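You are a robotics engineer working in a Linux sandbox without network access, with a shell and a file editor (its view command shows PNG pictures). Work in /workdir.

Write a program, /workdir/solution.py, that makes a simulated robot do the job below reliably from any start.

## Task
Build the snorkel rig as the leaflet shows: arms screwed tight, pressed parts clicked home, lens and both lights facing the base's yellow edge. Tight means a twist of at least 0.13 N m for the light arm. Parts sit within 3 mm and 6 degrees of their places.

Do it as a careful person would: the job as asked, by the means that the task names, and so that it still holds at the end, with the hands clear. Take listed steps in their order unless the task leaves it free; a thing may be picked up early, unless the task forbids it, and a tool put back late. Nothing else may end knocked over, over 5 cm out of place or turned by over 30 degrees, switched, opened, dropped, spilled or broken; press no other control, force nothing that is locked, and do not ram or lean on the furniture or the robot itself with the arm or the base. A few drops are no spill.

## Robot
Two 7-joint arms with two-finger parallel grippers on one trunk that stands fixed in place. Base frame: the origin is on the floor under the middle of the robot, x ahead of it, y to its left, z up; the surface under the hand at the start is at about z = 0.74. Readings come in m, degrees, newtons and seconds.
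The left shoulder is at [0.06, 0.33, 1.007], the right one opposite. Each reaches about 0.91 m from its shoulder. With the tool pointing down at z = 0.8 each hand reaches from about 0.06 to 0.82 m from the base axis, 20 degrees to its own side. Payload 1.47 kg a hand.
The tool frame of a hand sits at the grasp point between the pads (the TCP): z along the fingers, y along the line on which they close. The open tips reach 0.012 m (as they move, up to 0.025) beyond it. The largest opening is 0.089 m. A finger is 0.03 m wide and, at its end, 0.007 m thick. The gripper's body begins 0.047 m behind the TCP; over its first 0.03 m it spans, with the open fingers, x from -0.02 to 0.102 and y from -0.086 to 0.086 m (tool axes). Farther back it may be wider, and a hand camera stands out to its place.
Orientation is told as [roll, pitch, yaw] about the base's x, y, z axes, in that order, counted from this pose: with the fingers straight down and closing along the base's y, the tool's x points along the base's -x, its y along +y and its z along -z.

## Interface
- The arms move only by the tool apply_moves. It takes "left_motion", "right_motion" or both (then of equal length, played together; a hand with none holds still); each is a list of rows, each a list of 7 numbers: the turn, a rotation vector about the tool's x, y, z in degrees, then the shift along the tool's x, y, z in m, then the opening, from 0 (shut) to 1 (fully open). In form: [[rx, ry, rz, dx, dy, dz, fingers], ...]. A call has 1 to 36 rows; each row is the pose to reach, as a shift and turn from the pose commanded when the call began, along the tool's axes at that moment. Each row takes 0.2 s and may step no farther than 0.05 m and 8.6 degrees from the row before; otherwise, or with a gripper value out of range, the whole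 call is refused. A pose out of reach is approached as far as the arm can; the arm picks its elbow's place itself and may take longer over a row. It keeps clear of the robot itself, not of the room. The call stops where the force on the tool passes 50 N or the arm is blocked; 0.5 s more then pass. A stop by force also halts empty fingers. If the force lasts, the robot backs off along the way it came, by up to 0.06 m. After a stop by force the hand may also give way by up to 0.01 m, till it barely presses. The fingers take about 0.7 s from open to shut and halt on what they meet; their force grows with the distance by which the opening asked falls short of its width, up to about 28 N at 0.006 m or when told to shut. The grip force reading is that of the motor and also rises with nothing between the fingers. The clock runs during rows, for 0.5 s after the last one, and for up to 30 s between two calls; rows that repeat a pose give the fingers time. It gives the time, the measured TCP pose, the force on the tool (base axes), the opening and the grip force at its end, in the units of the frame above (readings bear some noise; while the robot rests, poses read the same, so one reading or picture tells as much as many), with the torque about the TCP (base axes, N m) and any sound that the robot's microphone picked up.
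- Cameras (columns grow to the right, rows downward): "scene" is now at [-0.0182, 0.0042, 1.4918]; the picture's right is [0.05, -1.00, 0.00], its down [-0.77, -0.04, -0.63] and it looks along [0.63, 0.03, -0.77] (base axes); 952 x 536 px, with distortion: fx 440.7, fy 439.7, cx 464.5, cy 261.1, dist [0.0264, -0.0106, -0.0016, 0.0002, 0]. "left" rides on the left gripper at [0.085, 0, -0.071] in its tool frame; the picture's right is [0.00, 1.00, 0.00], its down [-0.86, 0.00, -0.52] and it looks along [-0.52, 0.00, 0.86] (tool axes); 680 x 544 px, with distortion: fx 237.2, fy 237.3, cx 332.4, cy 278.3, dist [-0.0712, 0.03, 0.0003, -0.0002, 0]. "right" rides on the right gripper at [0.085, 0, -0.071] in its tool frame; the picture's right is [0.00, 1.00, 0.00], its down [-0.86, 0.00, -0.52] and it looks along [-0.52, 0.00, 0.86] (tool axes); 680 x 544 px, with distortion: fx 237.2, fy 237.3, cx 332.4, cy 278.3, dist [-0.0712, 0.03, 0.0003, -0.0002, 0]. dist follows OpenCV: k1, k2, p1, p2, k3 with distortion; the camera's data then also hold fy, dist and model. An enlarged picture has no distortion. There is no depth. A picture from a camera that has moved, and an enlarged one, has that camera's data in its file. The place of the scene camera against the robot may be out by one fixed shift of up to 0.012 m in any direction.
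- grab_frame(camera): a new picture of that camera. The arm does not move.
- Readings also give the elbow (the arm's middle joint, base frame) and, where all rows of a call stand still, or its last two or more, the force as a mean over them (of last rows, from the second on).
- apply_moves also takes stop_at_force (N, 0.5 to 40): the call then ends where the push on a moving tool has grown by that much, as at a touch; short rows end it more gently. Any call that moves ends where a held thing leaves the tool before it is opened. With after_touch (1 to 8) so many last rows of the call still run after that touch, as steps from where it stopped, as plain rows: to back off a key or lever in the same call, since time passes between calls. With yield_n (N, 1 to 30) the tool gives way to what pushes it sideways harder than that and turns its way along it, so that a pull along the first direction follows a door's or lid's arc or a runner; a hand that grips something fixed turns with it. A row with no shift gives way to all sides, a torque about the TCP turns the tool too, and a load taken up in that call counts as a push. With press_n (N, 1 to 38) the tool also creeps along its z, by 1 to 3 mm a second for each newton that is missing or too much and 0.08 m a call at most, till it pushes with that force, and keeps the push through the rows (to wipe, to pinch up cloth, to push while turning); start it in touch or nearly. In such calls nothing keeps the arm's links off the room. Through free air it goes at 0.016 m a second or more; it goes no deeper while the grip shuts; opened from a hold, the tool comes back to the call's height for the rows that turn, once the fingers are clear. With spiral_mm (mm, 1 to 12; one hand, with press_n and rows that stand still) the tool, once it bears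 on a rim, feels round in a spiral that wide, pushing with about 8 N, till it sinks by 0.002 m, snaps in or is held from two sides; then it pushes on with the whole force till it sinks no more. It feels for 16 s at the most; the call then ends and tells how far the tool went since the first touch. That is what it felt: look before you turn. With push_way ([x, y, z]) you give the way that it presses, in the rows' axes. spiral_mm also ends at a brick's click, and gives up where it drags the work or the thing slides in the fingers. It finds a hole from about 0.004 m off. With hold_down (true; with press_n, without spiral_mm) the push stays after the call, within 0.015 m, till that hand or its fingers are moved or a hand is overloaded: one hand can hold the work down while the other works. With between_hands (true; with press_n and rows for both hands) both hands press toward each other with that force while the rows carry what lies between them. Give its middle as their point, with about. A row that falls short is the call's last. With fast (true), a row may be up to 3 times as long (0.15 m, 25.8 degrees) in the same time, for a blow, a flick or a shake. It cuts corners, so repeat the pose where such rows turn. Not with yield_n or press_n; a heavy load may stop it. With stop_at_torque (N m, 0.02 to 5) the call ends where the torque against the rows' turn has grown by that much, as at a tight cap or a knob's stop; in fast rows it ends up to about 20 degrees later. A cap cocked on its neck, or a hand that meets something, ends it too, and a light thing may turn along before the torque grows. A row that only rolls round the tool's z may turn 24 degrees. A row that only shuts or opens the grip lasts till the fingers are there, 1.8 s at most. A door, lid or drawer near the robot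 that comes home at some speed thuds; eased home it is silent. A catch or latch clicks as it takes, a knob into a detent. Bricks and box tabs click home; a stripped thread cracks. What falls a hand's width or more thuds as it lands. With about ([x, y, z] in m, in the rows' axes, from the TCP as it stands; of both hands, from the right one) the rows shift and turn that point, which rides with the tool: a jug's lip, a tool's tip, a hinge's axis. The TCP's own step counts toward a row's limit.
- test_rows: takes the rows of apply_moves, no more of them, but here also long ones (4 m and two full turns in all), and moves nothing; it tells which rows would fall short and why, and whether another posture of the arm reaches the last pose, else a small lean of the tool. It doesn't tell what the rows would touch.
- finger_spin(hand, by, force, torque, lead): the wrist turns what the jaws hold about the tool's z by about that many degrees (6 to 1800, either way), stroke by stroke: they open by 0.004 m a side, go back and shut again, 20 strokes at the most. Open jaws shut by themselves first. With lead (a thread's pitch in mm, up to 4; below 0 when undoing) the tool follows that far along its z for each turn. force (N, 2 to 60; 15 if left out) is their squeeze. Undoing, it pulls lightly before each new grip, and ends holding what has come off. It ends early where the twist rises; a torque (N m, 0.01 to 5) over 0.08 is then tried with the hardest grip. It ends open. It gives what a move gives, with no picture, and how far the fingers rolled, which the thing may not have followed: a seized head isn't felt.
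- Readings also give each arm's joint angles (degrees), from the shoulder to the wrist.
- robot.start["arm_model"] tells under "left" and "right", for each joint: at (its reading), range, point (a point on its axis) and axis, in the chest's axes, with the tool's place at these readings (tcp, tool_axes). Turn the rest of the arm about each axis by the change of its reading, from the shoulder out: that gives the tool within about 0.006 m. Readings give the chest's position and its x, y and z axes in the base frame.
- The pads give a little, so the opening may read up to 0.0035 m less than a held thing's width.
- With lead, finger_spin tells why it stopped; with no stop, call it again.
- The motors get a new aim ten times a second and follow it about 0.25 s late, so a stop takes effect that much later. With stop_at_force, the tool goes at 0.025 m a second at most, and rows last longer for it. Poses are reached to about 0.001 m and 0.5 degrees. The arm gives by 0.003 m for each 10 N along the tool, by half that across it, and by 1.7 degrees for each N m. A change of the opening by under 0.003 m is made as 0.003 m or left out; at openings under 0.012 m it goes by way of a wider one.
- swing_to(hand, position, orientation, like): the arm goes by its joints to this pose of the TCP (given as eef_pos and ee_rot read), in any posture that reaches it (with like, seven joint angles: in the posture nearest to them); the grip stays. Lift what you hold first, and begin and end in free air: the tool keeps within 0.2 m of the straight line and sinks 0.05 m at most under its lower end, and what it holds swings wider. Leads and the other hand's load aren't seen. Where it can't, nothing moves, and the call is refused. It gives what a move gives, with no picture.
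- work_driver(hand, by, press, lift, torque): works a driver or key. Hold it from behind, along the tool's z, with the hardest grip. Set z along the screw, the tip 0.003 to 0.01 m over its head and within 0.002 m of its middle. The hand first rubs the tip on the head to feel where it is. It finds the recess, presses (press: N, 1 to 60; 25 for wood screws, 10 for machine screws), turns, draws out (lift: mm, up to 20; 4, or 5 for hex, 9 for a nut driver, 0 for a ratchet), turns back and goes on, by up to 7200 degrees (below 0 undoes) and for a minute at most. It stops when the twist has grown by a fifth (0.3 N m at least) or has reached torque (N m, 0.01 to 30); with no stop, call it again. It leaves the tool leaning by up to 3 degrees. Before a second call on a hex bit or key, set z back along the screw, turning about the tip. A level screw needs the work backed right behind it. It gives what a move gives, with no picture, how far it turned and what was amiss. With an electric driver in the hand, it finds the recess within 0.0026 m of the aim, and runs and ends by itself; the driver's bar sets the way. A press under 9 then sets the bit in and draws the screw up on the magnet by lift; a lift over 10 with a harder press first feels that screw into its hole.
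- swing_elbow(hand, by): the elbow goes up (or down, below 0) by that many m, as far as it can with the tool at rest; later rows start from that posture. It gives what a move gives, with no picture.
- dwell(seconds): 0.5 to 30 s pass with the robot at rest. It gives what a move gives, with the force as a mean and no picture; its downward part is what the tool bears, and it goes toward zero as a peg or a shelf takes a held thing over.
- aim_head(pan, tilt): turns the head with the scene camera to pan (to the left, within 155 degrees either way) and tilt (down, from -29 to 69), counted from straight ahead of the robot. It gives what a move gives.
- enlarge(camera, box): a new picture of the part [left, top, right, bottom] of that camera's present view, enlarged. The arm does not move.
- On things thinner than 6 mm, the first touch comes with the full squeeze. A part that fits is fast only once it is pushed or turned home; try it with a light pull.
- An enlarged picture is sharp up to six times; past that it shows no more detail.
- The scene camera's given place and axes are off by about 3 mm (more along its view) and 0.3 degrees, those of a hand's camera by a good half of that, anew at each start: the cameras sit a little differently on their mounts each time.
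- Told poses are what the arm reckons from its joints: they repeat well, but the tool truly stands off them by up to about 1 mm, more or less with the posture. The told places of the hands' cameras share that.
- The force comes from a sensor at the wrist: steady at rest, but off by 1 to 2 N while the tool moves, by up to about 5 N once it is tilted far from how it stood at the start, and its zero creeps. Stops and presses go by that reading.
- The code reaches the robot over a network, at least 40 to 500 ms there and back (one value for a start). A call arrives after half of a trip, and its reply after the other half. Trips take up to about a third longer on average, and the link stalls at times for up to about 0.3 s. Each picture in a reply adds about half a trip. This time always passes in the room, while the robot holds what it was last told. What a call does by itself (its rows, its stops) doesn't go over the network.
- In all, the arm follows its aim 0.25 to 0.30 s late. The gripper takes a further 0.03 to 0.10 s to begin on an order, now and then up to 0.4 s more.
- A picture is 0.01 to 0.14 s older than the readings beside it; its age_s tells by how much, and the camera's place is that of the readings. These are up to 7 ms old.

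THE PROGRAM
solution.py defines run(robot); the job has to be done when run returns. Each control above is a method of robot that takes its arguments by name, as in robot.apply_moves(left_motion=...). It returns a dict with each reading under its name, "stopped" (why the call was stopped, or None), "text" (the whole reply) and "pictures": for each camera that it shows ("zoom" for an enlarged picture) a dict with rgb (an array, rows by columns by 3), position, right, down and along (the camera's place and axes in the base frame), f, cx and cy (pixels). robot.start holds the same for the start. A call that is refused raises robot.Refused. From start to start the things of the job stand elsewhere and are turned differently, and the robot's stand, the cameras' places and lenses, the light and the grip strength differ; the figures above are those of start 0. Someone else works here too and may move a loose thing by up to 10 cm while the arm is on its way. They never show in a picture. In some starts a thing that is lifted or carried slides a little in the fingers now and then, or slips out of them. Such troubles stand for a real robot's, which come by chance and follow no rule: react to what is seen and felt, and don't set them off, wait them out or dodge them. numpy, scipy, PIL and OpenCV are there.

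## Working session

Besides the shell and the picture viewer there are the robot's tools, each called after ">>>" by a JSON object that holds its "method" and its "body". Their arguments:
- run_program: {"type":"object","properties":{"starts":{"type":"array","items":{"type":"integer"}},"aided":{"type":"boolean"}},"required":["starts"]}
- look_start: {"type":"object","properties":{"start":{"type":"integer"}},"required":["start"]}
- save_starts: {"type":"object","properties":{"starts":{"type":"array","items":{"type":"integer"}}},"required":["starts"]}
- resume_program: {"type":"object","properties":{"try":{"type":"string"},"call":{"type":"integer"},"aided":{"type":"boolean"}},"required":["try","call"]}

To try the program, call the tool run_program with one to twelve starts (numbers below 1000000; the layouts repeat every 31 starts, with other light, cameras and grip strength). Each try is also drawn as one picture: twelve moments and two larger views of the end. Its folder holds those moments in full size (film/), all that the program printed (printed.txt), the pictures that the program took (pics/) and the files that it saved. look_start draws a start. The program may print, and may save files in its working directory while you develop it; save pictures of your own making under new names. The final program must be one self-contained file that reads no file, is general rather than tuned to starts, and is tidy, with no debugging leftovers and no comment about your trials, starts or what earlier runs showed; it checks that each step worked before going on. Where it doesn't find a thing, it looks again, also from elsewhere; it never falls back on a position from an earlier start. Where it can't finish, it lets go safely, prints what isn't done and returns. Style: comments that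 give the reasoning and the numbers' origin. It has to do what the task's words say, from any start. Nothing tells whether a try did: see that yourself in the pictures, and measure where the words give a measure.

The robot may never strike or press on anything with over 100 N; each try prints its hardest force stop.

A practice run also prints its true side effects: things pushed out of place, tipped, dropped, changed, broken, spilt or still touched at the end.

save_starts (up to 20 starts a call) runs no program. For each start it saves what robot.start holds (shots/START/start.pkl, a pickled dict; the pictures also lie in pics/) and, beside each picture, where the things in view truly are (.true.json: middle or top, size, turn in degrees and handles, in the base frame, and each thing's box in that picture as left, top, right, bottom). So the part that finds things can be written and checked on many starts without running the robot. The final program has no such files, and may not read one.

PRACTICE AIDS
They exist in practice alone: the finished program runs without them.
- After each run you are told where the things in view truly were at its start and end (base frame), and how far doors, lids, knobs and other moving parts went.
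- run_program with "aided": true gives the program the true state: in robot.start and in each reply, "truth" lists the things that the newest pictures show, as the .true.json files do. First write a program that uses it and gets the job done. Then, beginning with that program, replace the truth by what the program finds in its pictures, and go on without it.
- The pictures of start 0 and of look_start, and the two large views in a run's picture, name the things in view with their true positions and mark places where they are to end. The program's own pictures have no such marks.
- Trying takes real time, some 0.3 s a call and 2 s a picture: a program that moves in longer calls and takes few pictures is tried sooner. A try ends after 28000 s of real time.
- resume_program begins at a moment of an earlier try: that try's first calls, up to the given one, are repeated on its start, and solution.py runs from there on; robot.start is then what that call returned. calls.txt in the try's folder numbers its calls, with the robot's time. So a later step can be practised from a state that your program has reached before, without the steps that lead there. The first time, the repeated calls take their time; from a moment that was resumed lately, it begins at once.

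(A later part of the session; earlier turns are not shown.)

```bash
cd /workdir && cat src/25_find.py src/28_bench.py
```

```text
# ----------------------------------------------------------------------------------------------
# Finding things in a picture
# ----------------------------------------------------------------------------------------------

TABLE_Z = 0.74
EDGE_WAYS = 8


def soft_range(values, low, high, softness):
    return np.clip(np.minimum(values - low, high - values) / softness + 1, 0, 1)


def level_grid(x, y, step, z=TABLE_Z):
    return np.stack(np.meshgrid(np.arange(*x, step), np.arange(*y, step), [z], indexing="ij"), -1)[:, :, 0]


def table_colour(view):
    """The table's colour in this camera, from the brighter half of what lies in front of the robot."""
    points = level_grid((0.33, 0.75), (-0.45, 0.45), 0.01).reshape(-1, 3)
    rgb = sample(view.rgb, view.project(points[view.shows(points)])).astype(float)
    rgb = rgb[(rgb[:, 1] > 0.93 * rgb[:, 0]) & (rgb[:, 1] > 1.08 * rgb[:, 2]) & (rgb[:, 1] < 1.2 * rgb[:, 0])]
    return np.median(rgb[rgb[:, 1] >= np.median(rgb[:, 1])], axis=0)


class Finder:
    """Colour and edge maps of one view, and the search for a kind of thing in them."""

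    def __init__(self, view, table_rgb, centre, grain=2 * MM):
        """The maps are as coarse as grain at the centre; the edge fit then uses every pixel."""
        self.view = view
        self.scale = min(1.0, view.metres_per_pixel(centre) / grain)
        self.pixel = view.metres_per_pixel(centre) / self.scale
        rgb = cv2.resize(view.rgb, None, fx=self.scale, fy=self.scale, interpolation=cv2.INTER_AREA)
        rgb = cv2.GaussianBlur(rgb * (TABLE_RGB / table_rgb).astype(np.float32), (0, 0), 0.6)
        self.size = np.array(rgb.shape[1::-1])

        # The lamps differ in tint, so the table's own tint is followed from place to place.
        log = np.log(rgb + 6) - np.log(TABLE_RGB + 6).astype(np.float32)
        tint, drift = log - log[..., 1:2], np.zeros(3, np.float32)
        lit = soft_range(log[..., 1], -1.3, 0.35, 0.15)
        for tolerance in (0.09, 0.06, 0.05):
            weight = (lit * np.exp(-(np.linalg.norm(tint - drift, axis=2) / tolerance) ** 2))[..., None]
            box = (2 * int(0.1 / self.pixel) + 1,) * 2
            drift = cv2.blur(tint * weight, box) / (cv2.blur(weight, box)[..., None] + 0.08)
        self.table = lit * soft_range(np.linalg.norm(tint - drift, axis=2), 0, 0.045, 0.03)

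        hue, saturation, value = cv2.split(cv2.cvtColor(np.clip(rgb * np.exp(-drift) / 255, 0, 1), cv2.COLOR_RGB2HSV))
        maps = [soft_range(wrapped(hue - h), -spread, spread, 6) * soft_range(saturation, *s, 0.1)
                * soft_range(value, *v, 0.08) * (1 - self.table) for h, spread, s, v in COLOURS.values()]
        dx, dy = (cv2.Sobel(np.log(rgb + 20), cv2.CV_32F, *way) / 4 for way in ((1, 0), (0, 1)))
        strength = np.sqrt((dx * dx + dy * dy).sum(2)) + 1e-6
        clear = np.clip((strength - 0.06) / 0.15, 0, 1)
        for angle in np.arange(EDGE_WAYS) * np.pi / EDGE_WAYS:
            square = np.linalg.norm(dx * np.cos(angle) + dy * np.sin(angle), axis=2) / strength
            maps.append(cv2.GaussianBlur(clear * square ** 6, (0, 0), 0.8) * 1.2)
        self.maps = np.array(maps, np.float32)

    def place(self, points):
        return (self.view.project(points) + 0.5) * self.scale - 0.5

    def outline(self, things, grow=0):
        """The pixels that these (shape, pose) pairs cover."""
        mask = np.zeros(self.size[::-1], np.uint8)
        for shape, T in things:
            points = carry(T, shape.rims[:, :3])
            ahead = self.view.depth(points) > 0.02
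            uv = np.clip(self.place(points), -3000, 3000).round().astype(np.int32)
            for n in np.unique(shape.rims[ahead, 14]):
                cv2.fillConvexPoly(mask, cv2.convexHull(uv[ahead & (shape.rims[:, 14] == n)]), 1)
        return cv2.dilate(mask, np.ones((2 * grow + 1,) * 2, np.uint8)) > 0

    def rivals(self, kind, known):
        """The pixels of known things that could be taken for this kind."""
        index, grey = COLOUR_INDEX[kind.colour], COLOURS[kind.colour][1] == 180
        alike = [(shape, T) for shape, T in known if index in shape.colours or shape.top > 0.2
                 or grey and COLOUR_INDEX["wood"] not in shape.colours]
        return self.outline([*alike, *self.view.blockers])

    def seeds(self, kind, rivals, rim):
        """Places on the table round which the kind's colour gathers, the likeliest first."""
        top = np.zeros(self.size[::-1], np.uint8)
        border = np.vstack([np.linspace(a, b, 40) for a, b in zip(rim, np.roll(rim, 1, 0))])
        cv2.fillConvexPoly(top, cv2.convexHull(np.clip(self.place(np.c_[border, np.full(len(border), TABLE_Z)]), -3000, 3000).astype(np.int32)), 1)
        colour = self.maps[COLOUR_INDEX[kind.colour]] * cv2.erode(top * ~rivals, np.ones((5, 5)))
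        density = cv2.GaussianBlur(colour, (0, 0), min(0.3 * kind.shape.radius, 0.04) / self.pixel)
        v, u = np.nonzero((density == cv2.dilate(density, np.ones((15, 15)))) & (density > 0.04))
        uv = (np.c_[u, v][np.argsort(-density[v, u])] + 0.5) / self.scale - 0.5
        return self.view.on_level(uv, TABLE_Z + kind.shape.middle[2]) if len(uv) else []

    def sweep(self, kind, poses, radius, rivals=False):
        """Slides each pose over the table by up to radius; gives (score, pose) of each one's best place."""
        maps = np.where(rivals, np.minimum(self.maps, 0.35), self.maps)
        step = max(1.5 * self.pixel, radius / 16)
        shifts = level_grid(*[(-step * (radius // step), radius + 1e-6)] * 2, step, 0).reshape(-1, 3)
        shifts = shifts[np.linalg.norm(shifts, axis=1) <= radius]
        results = []
        for T in poses:
            eye = carry(inverse(T), self.view.eye)
            edge, along, weight, _ = kind.rough.seen_edges(eye)
            skin, colour, facing = kind.rough.seen_skin(eye)
            points = carry(T, np.vstack([skin, edge]))
            uv = self.place(points)
            tangent = self.place(carry(T, edge + along * MM)) - uv[len(skin):]
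            way = np.round(np.arctan2(tangent[:, 0], -tangent[:, 1]) * EDGE_WAYS / np.pi).astype(int) % EDGE_WAYS
            layer = np.r_[colour, len(COLOURS) + way]
            weight = weight * np.linalg.norm(tangent, axis=1)
            share = np.r_[0.45 * facing / facing.sum(), 0.55 * weight / weight.sum()]
            # Over so short a slide each sample's place in the picture moves as good as linearly.
            moves = [(self.place(points + way * 0.01) - uv) / 0.01 for way in (X, Y)]
            u, v = (np.clip(uv[:, i] + shifts[:, :1] * moves[0][:, i] + shifts[:, 1:2] * moves[1][:, i] + 0.5,
                            0, self.size[i] - 1).astype(int) for i in (0, 1))
            score = maps[layer, v, u] @ share
            results.append((score.max(), shifted(T, shifts[score.argmax()])))
        return results

    def colours_at(self, points, colours):
        u, v = np.clip(self.place(points).round().astype(int), 0, self.size - 1).T
        return self.maps[colours, v, u]

    def score(self, kind, T, known):
        """How well the picture bears out the kind at this pose (0..1), and how much of it is in sight."""
        skin, colour, facing = kind.rough.seen_skin(carry(inverse(T), self.view.eye))
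        skin = carry(T, skin)
        shown = self.view.shows(skin, known)
        points, along, weight, out = self.view.edges_of(kind.shape, T, known)
        if not shown.any() or len(points) < 6:
            return 0.0, 0.0
        filled = np.average(self.colours_at(skin[shown], colour[shown]), weights=facing[shown])
        tolerance = max(0.8 * MM, 1.5 * self.view.metres_per_pixel(points[0]))
        _, miss, clear = self.view.measure(points, along, 1.5 * tolerance)
        met = np.average((clear > 0) * np.exp(-(miss / tolerance) ** 2), weights=weight)
        # A wrong guess inside a larger patch gives itself away by the colour that runs on past its outline.
        beyond = (points + 2.5 * self.pixel * out)[out.any(1)]
        free = ~hidden_by([(kind.shape, T), *known], beyond + 0.2 * unit(beyond - self.view.eye), self.view.eye)
        spill = self.colours_at(beyond[free], COLOUR_INDEX[kind.colour]).sum() / max(len(beyond), 1)
        return np.sqrt(met * filled) * (1 - spill), facing[shown].sum() / facing.sum()

    def search(self, kind, poses, radius, known, spread, rivals=False, keep=3):
        """The few most different good poses near these, each fitted to the edges."""
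        picks = []
        for _, T in sorted(self.sweep(kind, poses, radius, rivals), key=lambda result: -result[0]):
            if len(picks) < keep and all(angle_between(T, other) > 20 for other in picks):
                picks.append(T)
        return [fit([self.view], [(kind.shape, T)], spread, 5 * MM, known)[0] for T in picks]
# ----------------------------------------------------------------------------------------------
# What is known of the table and the things on it
# ----------------------------------------------------------------------------------------------

FOUND = 0.5  # the score from which a thing counts as seen; wrong things score under 0.4, right ones over 0.6
FURNITURE = ("leaflet", "board", "stand", "rest")
ON_TABLE = stiffness((0.3, 0.3, 5), (6, 6, 0.3))
ASKEW = stiffness(8, (6, 6, 0.3))


class Thing:
    """A thing of the kit: loose at a pose, mounted at a seat (a pose on the base), or neither:
    then it is in a hand or not found."""

    def __init__(self, kind, base=None):
        self.kind, self.base = kind, base
        self.loose = self.seat = None

    @property
    def pose(self):
        return self.loose if self.seat is None or self.base.pose is None else self.base.pose @ self.seat

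    @property
    def body(self):
        return self.kind.shape, self.pose

    @property
    def middle(self):
        return carry(self.pose, self.kind.shape.middle)


class Bench:
    def __init__(self):
        self.base = Thing(KINDS["base"])
        self.things = [self.base] + [Thing(kind, self.base) for kind in KINDS.values() if kind.name != "base"
                                     for _ in range(kind.count)]
        self.rim = None

    def all(self, *names):
        return [thing for thing in self.things if thing.kind.name in names]

    def placed(self, *without):
        return [thing for thing in self.things if thing.pose is not None and thing not in without]

    def bodies(self, *without):
        return [thing.body for thing in self.placed(*without)]

    def inland(self, points):
        """How far inside the table's rim each point lies."""
        return np.array([cv2.pointPolygonTest(self.rim, (float(p[0]), float(p[1])), True) for p in points])

    def cloud(self, *without):
        """Points on all that a hand could hit, the wall behind the table included."""
        ends = self.rim[np.argsort(self.rim[:, 0])[2:]]
        wall = [(*xy, z) for xy in np.linspace(*ends, 40) for z in np.arange(TABLE_Z, 1.3, 0.04)]
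        return np.vstack([wall, *(carry(thing.pose, thing.kind.cloud) for thing in self.placed(*without))])

    def free_spots(self, *without, count=6):
        """Places with room to put a part down, near the robot where both hands get at them."""
        spots = level_grid((0.3, 0.62), (-0.5, 0.5), 0.02).reshape(-1, 3)
        room = cKDTree(self.cloud(*without)[:, :2]).query(spots[:, :2])[0]
        room = np.minimum(room, self.inland(spots))
        merit = np.where(room > 0.05, np.minimum(room, 0.11) - 0.15 * np.hypot(spots[:, 0] - 0.4, 0.5 * spots[:, 1]), -np.inf)
        picks = []
        while len(picks) < count and np.isfinite(merit.max()):
            picks.append(spots[merit.argmax()])
            merit[np.linalg.norm(spots - picks[-1], axis=1) < 0.1] = -np.inf
        return picks

    def find_table(self, finder):
        """Takes the table's rim, and the leaflet from the wide patch of table that it hides."""
        step = 5 * MM
        grid = level_grid((0.1, 1.25), (-0.85, 0.85), step)
        uv = finder.place(grid)
        bare = (sample(finder.table, uv) > 0.5) & finder.view.inside(finder.view.project(grid))

        def largest(mask, rows, columns):
            mask = cv2.morphologyEx(mask.astype(np.uint8), cv2.MORPH_OPEN, np.ones((rows, columns), np.uint8))
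            _, labels, stats, _ = cv2.connectedComponentsWithStats(mask, connectivity=4)
            return labels == 1 + stats[1:, 4].argmax() if len(stats) > 1 else mask > 0
        top = largest(bare, 5, 5)
        self.rim = cv2.boxPoints(cv2.minAreaRect(grid[top][:, :2].astype(np.float32)))
        within = (self.inland(grid.reshape(-1, 3)) > 0.02).reshape(bare.shape)
        patch = grid[largest(within & ~bare, 13, 61)]
        if len(patch):
            leaflet, = self.all("leaflet")
            foot = patch[patch[:, 0] < patch[:, 0].min() + 0.05]
            place = np.array([foot[:, 0].min() + 0.08, foot[:, 1].mean()])
            poses = [leaflet.kind.lying(turn(UP, yaw - 90) @ leaflet.kind.usual[0], *place, TABLE_Z) for yaw in range(-20, 21)]
            leaflet.loose = max(finder.sweep(leaflet.kind, poses, 0.04), key=lambda result: result[0])[1]

    def settled(self, kind, T, eye):
        """T slid along the line of sight till the thing rests on the table or on a wooden holder."""
        if kind.name in FURNITURE or kind.name == "base" or kind.raised and lean_of(T) < 20:
            return T
        way = eye - carry(T, kind.shape.middle)
        way /= way[2]
        T = shifted(T, way * (TABLE_Z - carry(T, kind.rough.hull)[:, 2].min()))
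        holders = [thing.body for thing in self.all("board", "stand", "rest", "base") if thing.pose is not None]
        for _ in range(16):
            if all(shape.gap(carry(inverse(P) @ T, kind.rough.hull)).min() > -1.5 * MM for shape, P in holders):
                break
            T = shifted(T, way * MM)
        return T

    def clashes(self, kind, T):
        """Whether the kind at this pose would sit deep inside something else that is known."""
        points = carry(T, kind.rough.patches[:, :3])
        return any(thing.kind.colour != "wood" and (thing.kind.shape.gap(carry(inverse(thing.pose), points)) < 0).mean() > 0.04
                   or thing.kind is kind and np.linalg.norm(thing.middle - carry(T, kind.shape.middle)) < 0.02
                   for thing in self.placed())

    def update(self, finder, skip=()):
        """Seeks all that is missing. The surest finds are taken first, as they explain rival patches away."""
        missing = lambda: [thing for kind in KINDS for thing in self.all(kind)
                           if thing.pose is None and thing not in skip and kind != "leaflet"]
        new, tried = missing(), {}
        for least, fallen, width in ((0.7, False, 0.6), (0.6, False, 0.6), (0.6, True, 0.6), (FOUND, True, 0.6), (FOUND, False, 1.0)):
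            for thing in missing():
                kind, known = thing.kind, self.bodies()
                rivals = finder.rivals(kind, known)
                ways = [(kind.usual, kind.raised, ASKEW if kind.name in ("light", "bar") else ON_TABLE)]
                ways += [(kind.fallen, 0.0, ASKEW)] * bool(fallen and kind.fallen)
                best = (least, None)
                for place, (rotations, raised, spread) in itertools.product(finder.seeds(kind, rivals, self.rim)[:5], ways):
                    key = (kind.name, rotations is kind.usual, width, *np.round(place[:2] / 0.01))
                    if key not in tried:
                        poses = kind.all_yaws(rotations, place, TABLE_Z + raised)
                        tried[key] = finder.search(kind, poses, max(0.02, width * kind.shape.radius), known, spread, rivals)
                    for T in tried[key]:
                        score, in_sight = finder.score(kind, T, known)
                        if score * min(1.0, in_sight / 0.5) > best[0] and not self.clashes(kind, T):
                            best = (score * min(1.0, in_sight / 0.5), T)
                    if best[0] > 0.8:
                        break
                thing.score, thing.loose = best
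        for thing in new:
            if thing.loose is not None:
                thing.loose = self.settled(thing.kind, thing.loose, finder.view.eye)
```

```bash
cd /workdir && cat src/29_camera.py src/30_hand.py src/40_plan.py
```

```text
# ----------------------------------------------------------------------------------------------
# The cameras
# ----------------------------------------------------------------------------------------------

class Camera:
    """The head's camera, or the one that rides on a hand."""

    def __init__(self, robot, name, hand=None):
        self.robot, self.name, self.hand = robot, name, hand
        self.whole = View(robot.start["pictures"][name])
        self.table_rgb = table_colour(self.whole)
        self.mount = np.eye(4)
        if hand:
            self.on_tool = inverse(hand.pose) @ self.whole.told

    def refresh(self):
        self.whole = View(self.robot.grab_frame(camera=self.name)["pictures"][self.name])

    def box(self, points):
        """The frame-shaped part of the picture that holds these points, for an enlargement of up to 5."""
        if self.hand:
            self.whole.told = self.hand.pose @ self.on_tool
        self.whole.remount(self.mount)
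        uv = np.clip(self.whole.project(points), 0, self.whole.size)
        half = np.clip((np.ptp(uv, axis=0) / self.whole.size).max(), 0.2, 1) * self.whole.size / 2
        middle = np.clip((uv.min(0) + uv.max(0)) / 2, half, self.whole.size - half)
        return np.r_[middle - half, middle + half]

    def enlarged(self, box):
        return self.robot.enlarge(camera=self.name, box=[int(round(b)) for b in box])["pictures"]["zoom"]

    def view(self, picture):
        fingers = [(gripper_shape(round(self.hand.opening / MM), True), self.hand.pose)] if self.hand else []
        return View(picture, self.mount, fingers)

    def look(self, points, margin=0.0):
        """An enlarged view of these points and so much round them."""
        return self.view(self.enlarged(self.box(np.vstack([points + way * margin for way in (X, Y, -X, -Y)]))))

    def panorama(self, points, tiles=2):
        """One view of these points at a finer grain than a single picture has, joined from several."""
        box = self.box(points).reshape(2, 2)
        cuts = np.linspace(*box, tiles + 1)
        overlap = 0.03 * (box[1] - box[0])
        pictures = [self.enlarged(np.clip([[cuts[i, 0], cuts[j, 1]] - overlap, [cuts[i + 1, 0], cuts[j + 1, 1]] + overlap],
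                                          0, self.whole.size).ravel()) for i in range(tiles) for j in range(tiles)]
        f = np.mean([p["f"] for p in pictures])
        corners = np.array([(np.array(corner) - (p["cx"], p["cy"])) / p["f"]
                            for p in pictures for corner in ((0, 0), p["rgb"].shape[1::-1])]) * f
        centre, size = -corners.min(0), tuple(int(n) for n in np.ptp(corners, axis=0))
        rgb = np.zeros((*size[::-1], 3), np.uint8)
        for p in pictures:
            k = f / p["f"]
            warp = np.array([[k, 0, centre[0] - k * p["cx"]], [0, k, centre[1] - k * p["cy"]]])
            cv2.warpAffine(np.ascontiguousarray(p["rgb"]), warp, size, rgb, cv2.INTER_LINEAR, cv2.BORDER_TRANSPARENT)
        return self.view(dict(pictures[0], rgb=rgb, f=f, fy=f, cx=centre[0], cy=centre[1]))

    def calibrate(self, sightings, doubt):
        """Finds how the camera truly sits, from (view, thing, others) sightings; it refines the things' poses too.

        doubt gives the stiffness of the mount and that of the things.
        """
        things = list({id(thing): thing for _, thing, _ in sightings}.values())
        priors = [thing.pose for thing in things]
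        known = block_diag(doubt[0], *[doubt[1]] * len(things))
        for reach in np.array([6, 4, 3, 2, 1.5, 1, 0.7, 0.7]) * MM:
            rows = []
            for view, thing, others in sightings:
                view.remount(self.mount)
                n = things.index(thing)
                about = carry(priors[n], thing.kind.shape.middle)
                J, miss, worth, clear = edge_rows(view, [thing.body], reach, about, others)
                across, axes = J[:, 3:], view.pose[:3, :3]
                full = np.zeros((len(J), len(known)))
                full[:, :6] = -np.c_[(J[:, :3] + np.cross(about - view.eye, across)) @ axes, across @ axes]
                full[:, 6 + 6 * n:12 + 6 * n] = J
                rows.append((full, miss, worth * clear))
            J, miss, worth = (np.concatenate(column) for column in zip(*rows))
            abouts = [carry(prior, thing.kind.shape.middle) for prior, thing in zip(priors, things)]
            drift = np.concatenate([offset_from(self.mount, np.eye(4), np.zeros(3)),
                                    *(offset_from(t.pose, prior, about) for t, prior, about in zip(things, priors, abouts))])
            delta = robust_step(J, miss, worth, reach, known, drift).reshape(-1, 6)
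            self.mount = self.mount @ nudged(np.eye(4), delta[0], np.zeros(3))
            for thing, step, about in zip(things, delta[1:], abouts):
                thing.loose = nudged(thing.pose, step, about)
        for view, _, _ in sightings:
            view.remount(self.mount)
# ----------------------------------------------------------------------------------------------
# The hands
# ----------------------------------------------------------------------------------------------

HANGING = np.diag([-1.0, 1.0, -1.0])  # the tool's axes at roll = pitch = yaw = 0
WIDEST = 0.089
MOST_ROWS = 36


def tool_axes(yaw, lean=(0.0, 0.0)):
    """The tool turned by yaw about the vertical, then leaned by a level rotation vector (degrees)."""
    return Rotation.from_rotvec([*lean, 0], degrees=True).as_matrix() @ turn(UP, yaw) @ HANGING


def yaw_and_lean(T):
    axis = np.cross(-UP, T[:3, 2])
    lean = unit(axis) * np.degrees(np.arctan2(np.linalg.norm(axis), -T[2, 2]))
    return yaw_of(Rotation.from_rotvec(-lean, degrees=True).as_matrix() @ T[:3, :3] @ HANGING), lean[:2]


class Hand:
    """One arm with its gripper: keeps the readings and turns wanted poses into rows."""

    def __init__(self, robot, name):
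        self.robot, self.name = robot, name
        self.side = 1 if name == "left" else -1
        self.shoulder = np.array([0.06, 0.33 * self.side, 1.007])
        self.read(robot.start)
        self.aim = self.pose
        self.fingers = 1.0
        self.held = self.hold = None  # the thing in the jaws, and its pose in the tool's frame
        self.width = self.firmness = None  # of that grasp
        # Out to its own side, where neither the hand nor the arm hides the table from the head.
        self.home = pose((0.26, 0.5 * self.side, 1.1), tool_axes(180 + 40 * self.side))
        self.camera = Camera(robot, name, self)

    def read(self, reply):
        self.reply = reply
        value = lambda key: np.array(reply[f"{self.name}_{key}"], float)
        axes = Rotation.from_euler("xyz", value("ee_rot"), degrees=True).as_matrix() @ HANGING
        self.pose = pose(value("eef_pos"), axes)
        self.force, self.torque = value("wrist_force"), value("wrist_torque")
        self.opening, self.joints = float(value("opening")), value("joint angles")
        return reply

    def wrist(self, tcp, along):
        """Where the forearm ends: 0.247 m up the tool and 0.076 m aside, by robot.start["arm_model"]."""
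        axle = tcp - 0.247 * along
        inward = self.shoulder - axle
        return axle + 0.076 * unit(inward - along * (inward * along).sum(-1, keepdims=True))

    def effort(self, T, slack=0.0, rolls=True):
        """How awkward tool poses are for this arm: about 0 at ease, 1 near a limit, infinite beyond.

        Upper arm and forearm make 0.648 m; the last joint ends with the camera toward the forearm.
        """
        tcp, along, camera = T[..., :3, 3], T[..., :3, 2], T[..., :3, 0]
        arm = self.wrist(tcp, along) - self.shoulder
        stretch, arm = np.linalg.norm(arm, axis=-1), unit(arm)
        bend = (arm * along).sum(-1)
        roll = np.degrees(np.arccos(np.clip((unit(arm - along * bend[..., None]) * camera).sum(-1), -1, 1))) * rolls
        beyond = (stretch > 0.638 + slack) | (stretch < 0.17 - slack) | (roll > 150)
        return np.where(beyond, np.inf, np.maximum(0, (stretch - 0.54) / 0.09) ** 2 + (roll / 150) ** 4 + 0.1 * roll / 150)

    def bearing(self, position):
        return np.degrees(np.arctan2(position[1] - self.shoulder[1], position[0] - self.shoulder[0]))

    def roll(self, T):
        """The wrist's turn for a pose, 0 with the camera straight away from the shoulder.

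        The last joint ends at 175 degrees either way, so no move may take this through 180.
        """
        return wrapped(yaw_and_lean(T)[0] - self.bearing(T[:3, 3]) - 180)

    def present_roll(self):
        roll = self.roll(self.aim)
        return roll - 360 * np.round((roll - self.side * self.joints[6]) / 360)

    def steps(self, poses, metres=0.048, degrees=8.0):
        """Poses a row apart along straight lines from the present aim through these poses."""
        here, roll, out = self.aim, self.present_roll(), []
        for there in poses:
            lean, next_lean = yaw_and_lean(here)[1], yaw_and_lean(there)[1]
            next_roll = self.roll(there)
            if abs(wrapped(next_roll - roll)) < 25 and abs(roll + wrapped(next_roll - roll)) < 205:
                next_roll = roll + wrapped(next_roll - roll)
            yaw = roll + self.bearing(here[:3, 3]) + 180
            spin = next_roll + self.bearing(there[:3, 3]) + 180 - yaw
            swing = abs(spin) + np.linalg.norm(next_lean - lean)
            n = int(np.ceil(max(distance(here, there) / metres, swing / degrees, 1)))
            out += [pose(here[:3, 3] + (there[:3, 3] - here[:3, 3]) * t, tool_axes(yaw + spin * t, lean + (next_lean - lean) * t))
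                    for t in np.arange(1, n + 1) / n]
            here, roll = there, next_roll
        return out

    def rows(self, poses):
        moves = [inverse(self.aim) @ T for T in poses]
        return [[*map(float, Rotation.from_matrix(M[:3, :3]).as_rotvec(degrees=True)), *map(float, M[:3, 3]), self.fingers]
                for M in moves]

    def play(self, poses, **options):
        """Plays poses as rows; gives why the arm stopped, or None."""
        for i in range(0, len(poses), MOST_ROWS):
            chunk = poses[i:i + MOST_ROWS]
            reply = self.read(self.robot.apply_moves(**{f"{self.name}_motion": self.rows(chunk)}, **options))
            follows = not reply["stopped"] and "press_n" not in options and distance(chunk[-1], self.pose) < 0.012
            self.aim = chunk[-1] if follows else self.pose
            if reply["stopped"]:
                return reply["stopped"]
        return None

    def move(self, *poses, metres=0.048, **options):
        return self.play(self.steps(poses, metres), **options)

    def settle(self, T):
        """Goes to T and takes out the half millimetre by which the arm sticks short of its aim."""
        self.move(T, metres=0.015)
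        for _ in range(3):
            miss = T[:3, 3] - self.pose[:3, 3]
            if np.linalg.norm(miss[:2]) < 0.2 * MM or np.linalg.norm(miss) > 3 * MM:
                break
            self.play([shifted(self.aim, 0.8 * miss)])

    def set_opening(self, width):
        self.fingers = float(np.clip(width / WIDEST, 0, 1))
        return self.play([self.aim])

    def swing(self, T, like=None):
        angles = Rotation.from_matrix(T[:3, :3] @ HANGING).as_euler("xyz", degrees=True)
        extra = {} if like is None else {"like": [float(q) for q in like]}
        self.read(self.robot.swing_to(hand=self.name, position=T[:3, 3].tolist(), orientation=angles.tolist(), **extra))
        self.aim = T if distance(T, self.pose) < 0.004 else self.pose
# ----------------------------------------------------------------------------------------------
# Planning: where a hand fits, by which way it gets there, and which grasps take a part home
# ----------------------------------------------------------------------------------------------

STEEPEST = 56  # degrees of lean; beyond it the wrist comes down among the things on the table
STANDOFF = 0.06  # a hand looks at a part from this far back along its fingers
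LIFT = 0.035  # clears the holders' pegs and slot, and the things' own neighbours
JAW_ROOM = 0.018  # the jaws open this much wider than a part to come over it
RELEASE = 0.009  # and this much to let it go
RELAY_COST = 4.0  # of putting a part down and taking it anew, on the scale of Hand.effort


def clearance(hand, T, width, cloud, load=None):
    """The least gap, up to 30 mm, between the cloud or the table and a hand at T with its load."""
    most = 0.03
    local = carry(inverse(T), cloud)
    near = local[(np.abs(local - (0.03, 0, -0.14)) < (0.125, 0.13, 0.2)).all(1)]
    gripper = gripper_shape(round(min(width, WIDEST) / MM))
    gaps = [gripper.gap(near).min(initial=most), carry(T, gripper.hull)[:, 2].min() - TABLE_Z]
    # The elbow rides above the line from the shoulder, so a 75 mm sleeve round that line holds the forearm.
    wrist = hand.wrist(T[:3, 3], T[:3, 2])
    way, high = hand.shoulder - wrist, cloud[cloud[:, 2] > min(wrist[2], hand.shoulder[2]) - 0.11] - wrist
    along = np.clip(high @ way / (way @ way), 0, 1)[:, None]
    gaps.append(np.linalg.norm(high - along * way, axis=1).min(initial=1.0) - 0.075)
    if load:
        shape, held = load
        local = carry(inverse(held), local)
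        near = local[np.linalg.norm(local - shape.middle, axis=1) < shape.radius + most]
        gaps += [shape.gap(near).min(initial=most), carry(T @ held, shape.hull)[:, 2].min() - TABLE_Z]
    return min(gaps)


def backed(T, by):
    return T @ pose((0, 0, -by))


def find_way(hand, goal, width, cloud, load=None):
    """Poses, a row apart, that take a hand to the goal: by the lowest way that leaves 20 mm of room."""
    start = hand.aim

    def via(T, z, other=None):
        place = T[:3, 3] if other is None else other
        T = pose((*place[:2], max(z, T[2, 3])), T[:3, :3])
        for _ in range(30):
            if np.isfinite(hand.effort(T, rolls=False)):
                break
            T = shifted(T, 0.01 * unit((hand.shoulder - T[:3, 3]) * (1, 1, 0)))
        return T

    def ways():
        yield [goal]
        heights = np.arange(min(start[2, 3], goal[2, 3]) + 0.03, 1.2, 0.04)
        for z in heights:
            yield [via(start, z), goal]
            yield [via(goal, z), goal]
            yield [via(start, z), via(goal, z), goal]
        for z, x, y in itertools.product(heights[::2], (0.32, 0.45), (0.2, 0.4, 0.0)):
            yield [via(start, z), via(goal, z, (x, hand.side * y)), via(goal, z), goal]

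    ends = [min(0.02, clearance(hand, T, width, cloud, load) - MM) for T in (start, goal)]
    best = (-np.inf, None)
    for corners in ways():
        worst = np.inf
        for T in hand.steps(corners, 0.015, 6.0):
            # Near either end there can be no more room than the end itself has.
            asked = min(0.02, *(room + 0.25 * distance(T, end) for room, end in zip(ends, (start, goal))))
            gap = clearance(hand, T, width, cloud, load) if np.isfinite(hand.effort(T, 0.004, False)) else -1
            worst = min(worst, gap - asked if gap > min(asked, 4 * MM) else -np.inf)
            if worst <= best[0]:
                break
        if worst > best[0]:
            best = (worst, corners)
        if worst >= 0:
            break
    return best[1] and hand.steps(best[1])


class Route:
    """The cheapest chain of grasps that takes a part from where it is to one of its seats.

    Each link is one hand with one grasp. Between links the part rests on a free spot of the table,
    which lets it change hands, come into easy reach or be turned over by up to twice STEEPEST.
    All poses are first costed by reach alone; only those on the best chain are checked for room,
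    and the chain is sought anew till all of it has been checked.

    It gives hand, grasp (the tool in the part's frame), width, start (the part's pose, spun to
    suit), end (where that grasp takes it) and final (whether that is a seat).
    """

    def __init__(self, bench, hands, thing, seat, holder=None, barred=()):
        kind = self.kind = thing.kind
        self.hands, self.seat, self.cloud = hands, seat, bench.cloud(thing)
        grasps = ([(inverse(holder.hold), holder.width, holder.firmness)] if holder else []) + kind.grasps
        self.tools, self.widths, self.firmness = (np.array(column) for column in zip(*grasps))
        starts = [] if holder else [thing.pose @ spin for spin in kind.spins]
        seats = [seat.pose(bench) @ spin for spin in kind.spins] if seat else []
        rests = [T for spot in bench.free_spots(thing) for T in kind.all_yaws(kind.stable, spot, TABLE_Z, 30)]
        groups = [[T @ spin for spin in kind.spins if abs((T @ spin)[2, 1]) < 0.1 or kind.period] for T in rests]
        self.poses = np.array([*starts, *seats, *itertools.chain(*groups)])
        self.first_seat, self.first_rest = len(starts), len(starts) + len(seats)
        self.node = np.repeat(np.arange(len(groups)), [len(group) for group in groups])
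        self.cost = self.costs()
        self.checked = np.zeros(self.cost.shape, bool)
        for hand, T in barred:
            self.bar(hand, T)
        self.found = self.solve(holder)

    def costs(self):
        """cost[pose, hand, grasp] from lean, reach, the wrist's turn and the table alone."""
        cost = np.full((len(self.poses), len(self.hands), len(self.tools)), np.inf)
        p, g = np.nonzero(-self.poses[:, 2, :3] @ self.tools[:, :3, 2].T > np.cos(np.radians(STEEPEST)))
        tools = self.poses[p] @ self.tools[g]
        tips = tools[:, 2, 3] + tools[:, 2, 2] * tip_reach(self.widths[g])
        low = tips - 0.015 * np.abs(tools[:, 2, 0]) - (self.widths[g] / 2 + 0.012) * np.abs(tools[:, 2, 1])
        seated = (p >= self.first_seat) & (p < self.first_rest)
        lean = np.degrees(np.arccos(np.clip(-tools[:, 2, 2], -1, 1)))
        easy = self.seat.lean if self.seat else 1
        # A shallow grip lets a part swivel; a leaning hand is worse at a seat than over the table.
        own = 0.008 / self.firmness[g] + (lean / np.where(seated, easy, 45)) ** 2
        own[(low < TABLE_Z + 1.2 * MM) | seated & ((lean > 1.8 * easy + 3) | (self.firmness[g] < 5 * MM))] = np.inf
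        rise = np.where(seated, self.seat.travel + 0.02 if self.seat else 0, LIFT)
        for h, hand in enumerate(self.hands):
            raised = tools.copy()
            raised[:, 2, 3] += rise
            cost[p, h, g] = own + np.maximum(hand.effort(tools), hand.effort(raised))
        return cost

    def bar(self, hand, T):
        """Rules out tool poses close to one that failed."""
        tools = self.poses[:, None] @ self.tools
        close = (np.linalg.norm(tools[..., :3, 3] - T[:3, 3], axis=-1) < 0.03) \
            & ((tools[..., :3, :3] * T[:3, :3]).sum((-1, -2)) > 1 + 2 * np.cos(np.radians(22)))
        self.cost[:, self.hands.index(hand)][close] = np.inf

    def crowding(self, p, h, g):
        """What it costs that a hand has little room at this pose; infinite if it has none."""
        hand, part, width = self.hands[h], self.poses[p], self.widths[g]
        T = part @ self.tools[g]
        own = carry(part, self.kind.cloud)
        if clearance(hand, T, width + RELEASE, own) < 0.5 * MM:
            return np.inf
        if self.first_seat <= p < self.first_rest:
            T = shifted(T, self.seat.short * UP)
            tests = [(T, width), (T, width + RELEASE), (backed(T, 0.03), width + RELEASE),
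                     (shifted(T, self.seat.travel / 2 * UP), width)]
            least, ample = 1.2 * MM, 1.2 * MM
        else:
            if p >= self.first_rest and self.kind.rough.gap(carry(inverse(part), self.cloud)).min() < 0.02:
                return np.inf
            tests = [(backed(T, by), width + JAW_ROOM) for by in (0, 0.025, STANDOFF)] + [(shifted(T, LIFT * UP), width)]
            least, ample = 1.2 * MM, 8 * MM
        gap = np.inf
        for T, opening in tests:
            gap = min(gap, clearance(hand, T, opening, self.cloud))
            if gap < least:
                return np.inf
        return 1.5 * max(0.0, 1 - gap / ample)

    def chain(self, holder):
        """The best chain by the present costs, as (pose, hand, grasp) numbers for each taking and leaving."""
        starts, seats, rests = np.split(self.cost, [self.first_seat, self.first_rest])
        bounds = np.flatnonzero(np.diff(self.node, prepend=-1))
        nodes = np.minimum.reduceat(rests, bounds) if len(rests) else rests
        taking = starts.min(0, initial=np.inf)
        if holder:
            taking[self.hands.index(holder), 0] = 0.0
        # leaving[k]: the cost from holding the part in some grasp on, with k more rests on the way.
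        leaving, onward = [seats.min(0, initial=np.inf)], [None]
        for k in range(4):
            onward.append(RELAY_COST + (nodes + leaving[k]).min((1, 2)) if self.seat or k else np.zeros(len(nodes)))
            leaving.append((nodes + onward[-1][:, None, None]).min(0, initial=np.inf))
            totals = [(taking + cost).min() for cost in leaving]
            if min(totals) < RELAY_COST * (k + 2):
                break
        k = int(np.argmin(totals))
        if not np.isfinite(totals[k]):
            return None
        h, g = np.unravel_index((taking + leaving[k]).argmin(), taking.shape)
        links = [] if holder else [(starts[:, h, g].argmin(), h, g)]
        while k > 0:
            node = (nodes[:, h, g] + onward[k]).argmin()
            rows = self.first_rest + np.flatnonzero(self.node == node)
            links.append((rows[self.cost[rows, h, g].argmin()], h, g))
            k -= 1
            if not self.seat and k == 0:
                return links
            h, g = np.unravel_index((nodes[node] + leaving[k]).argmin(), taking.shape)
            links.append((rows[self.cost[rows, h, g].argmin()], h, g))
        return [*links, (self.first_seat + seats[:, h, g].argmin(), h, g)]

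    def solve(self, holder):
        while links := self.chain(holder):
            unchecked = [link for link in links if not self.checked[link]]
            for link in unchecked:
                self.cost[link] += self.crowding(*link)
                self.checked[link] = True
            if not unchecked:
                p, h, g = links[0 if holder else 1]
                self.hand, self.grasp, self.width, self.firm = self.hands[h], self.tools[g], self.widths[g], self.firmness[g]
                self.start, self.end, self.final = self.poses[links[0][0]], self.poses[p], p < self.first_rest
                self.links = links
                return True
        return False
```

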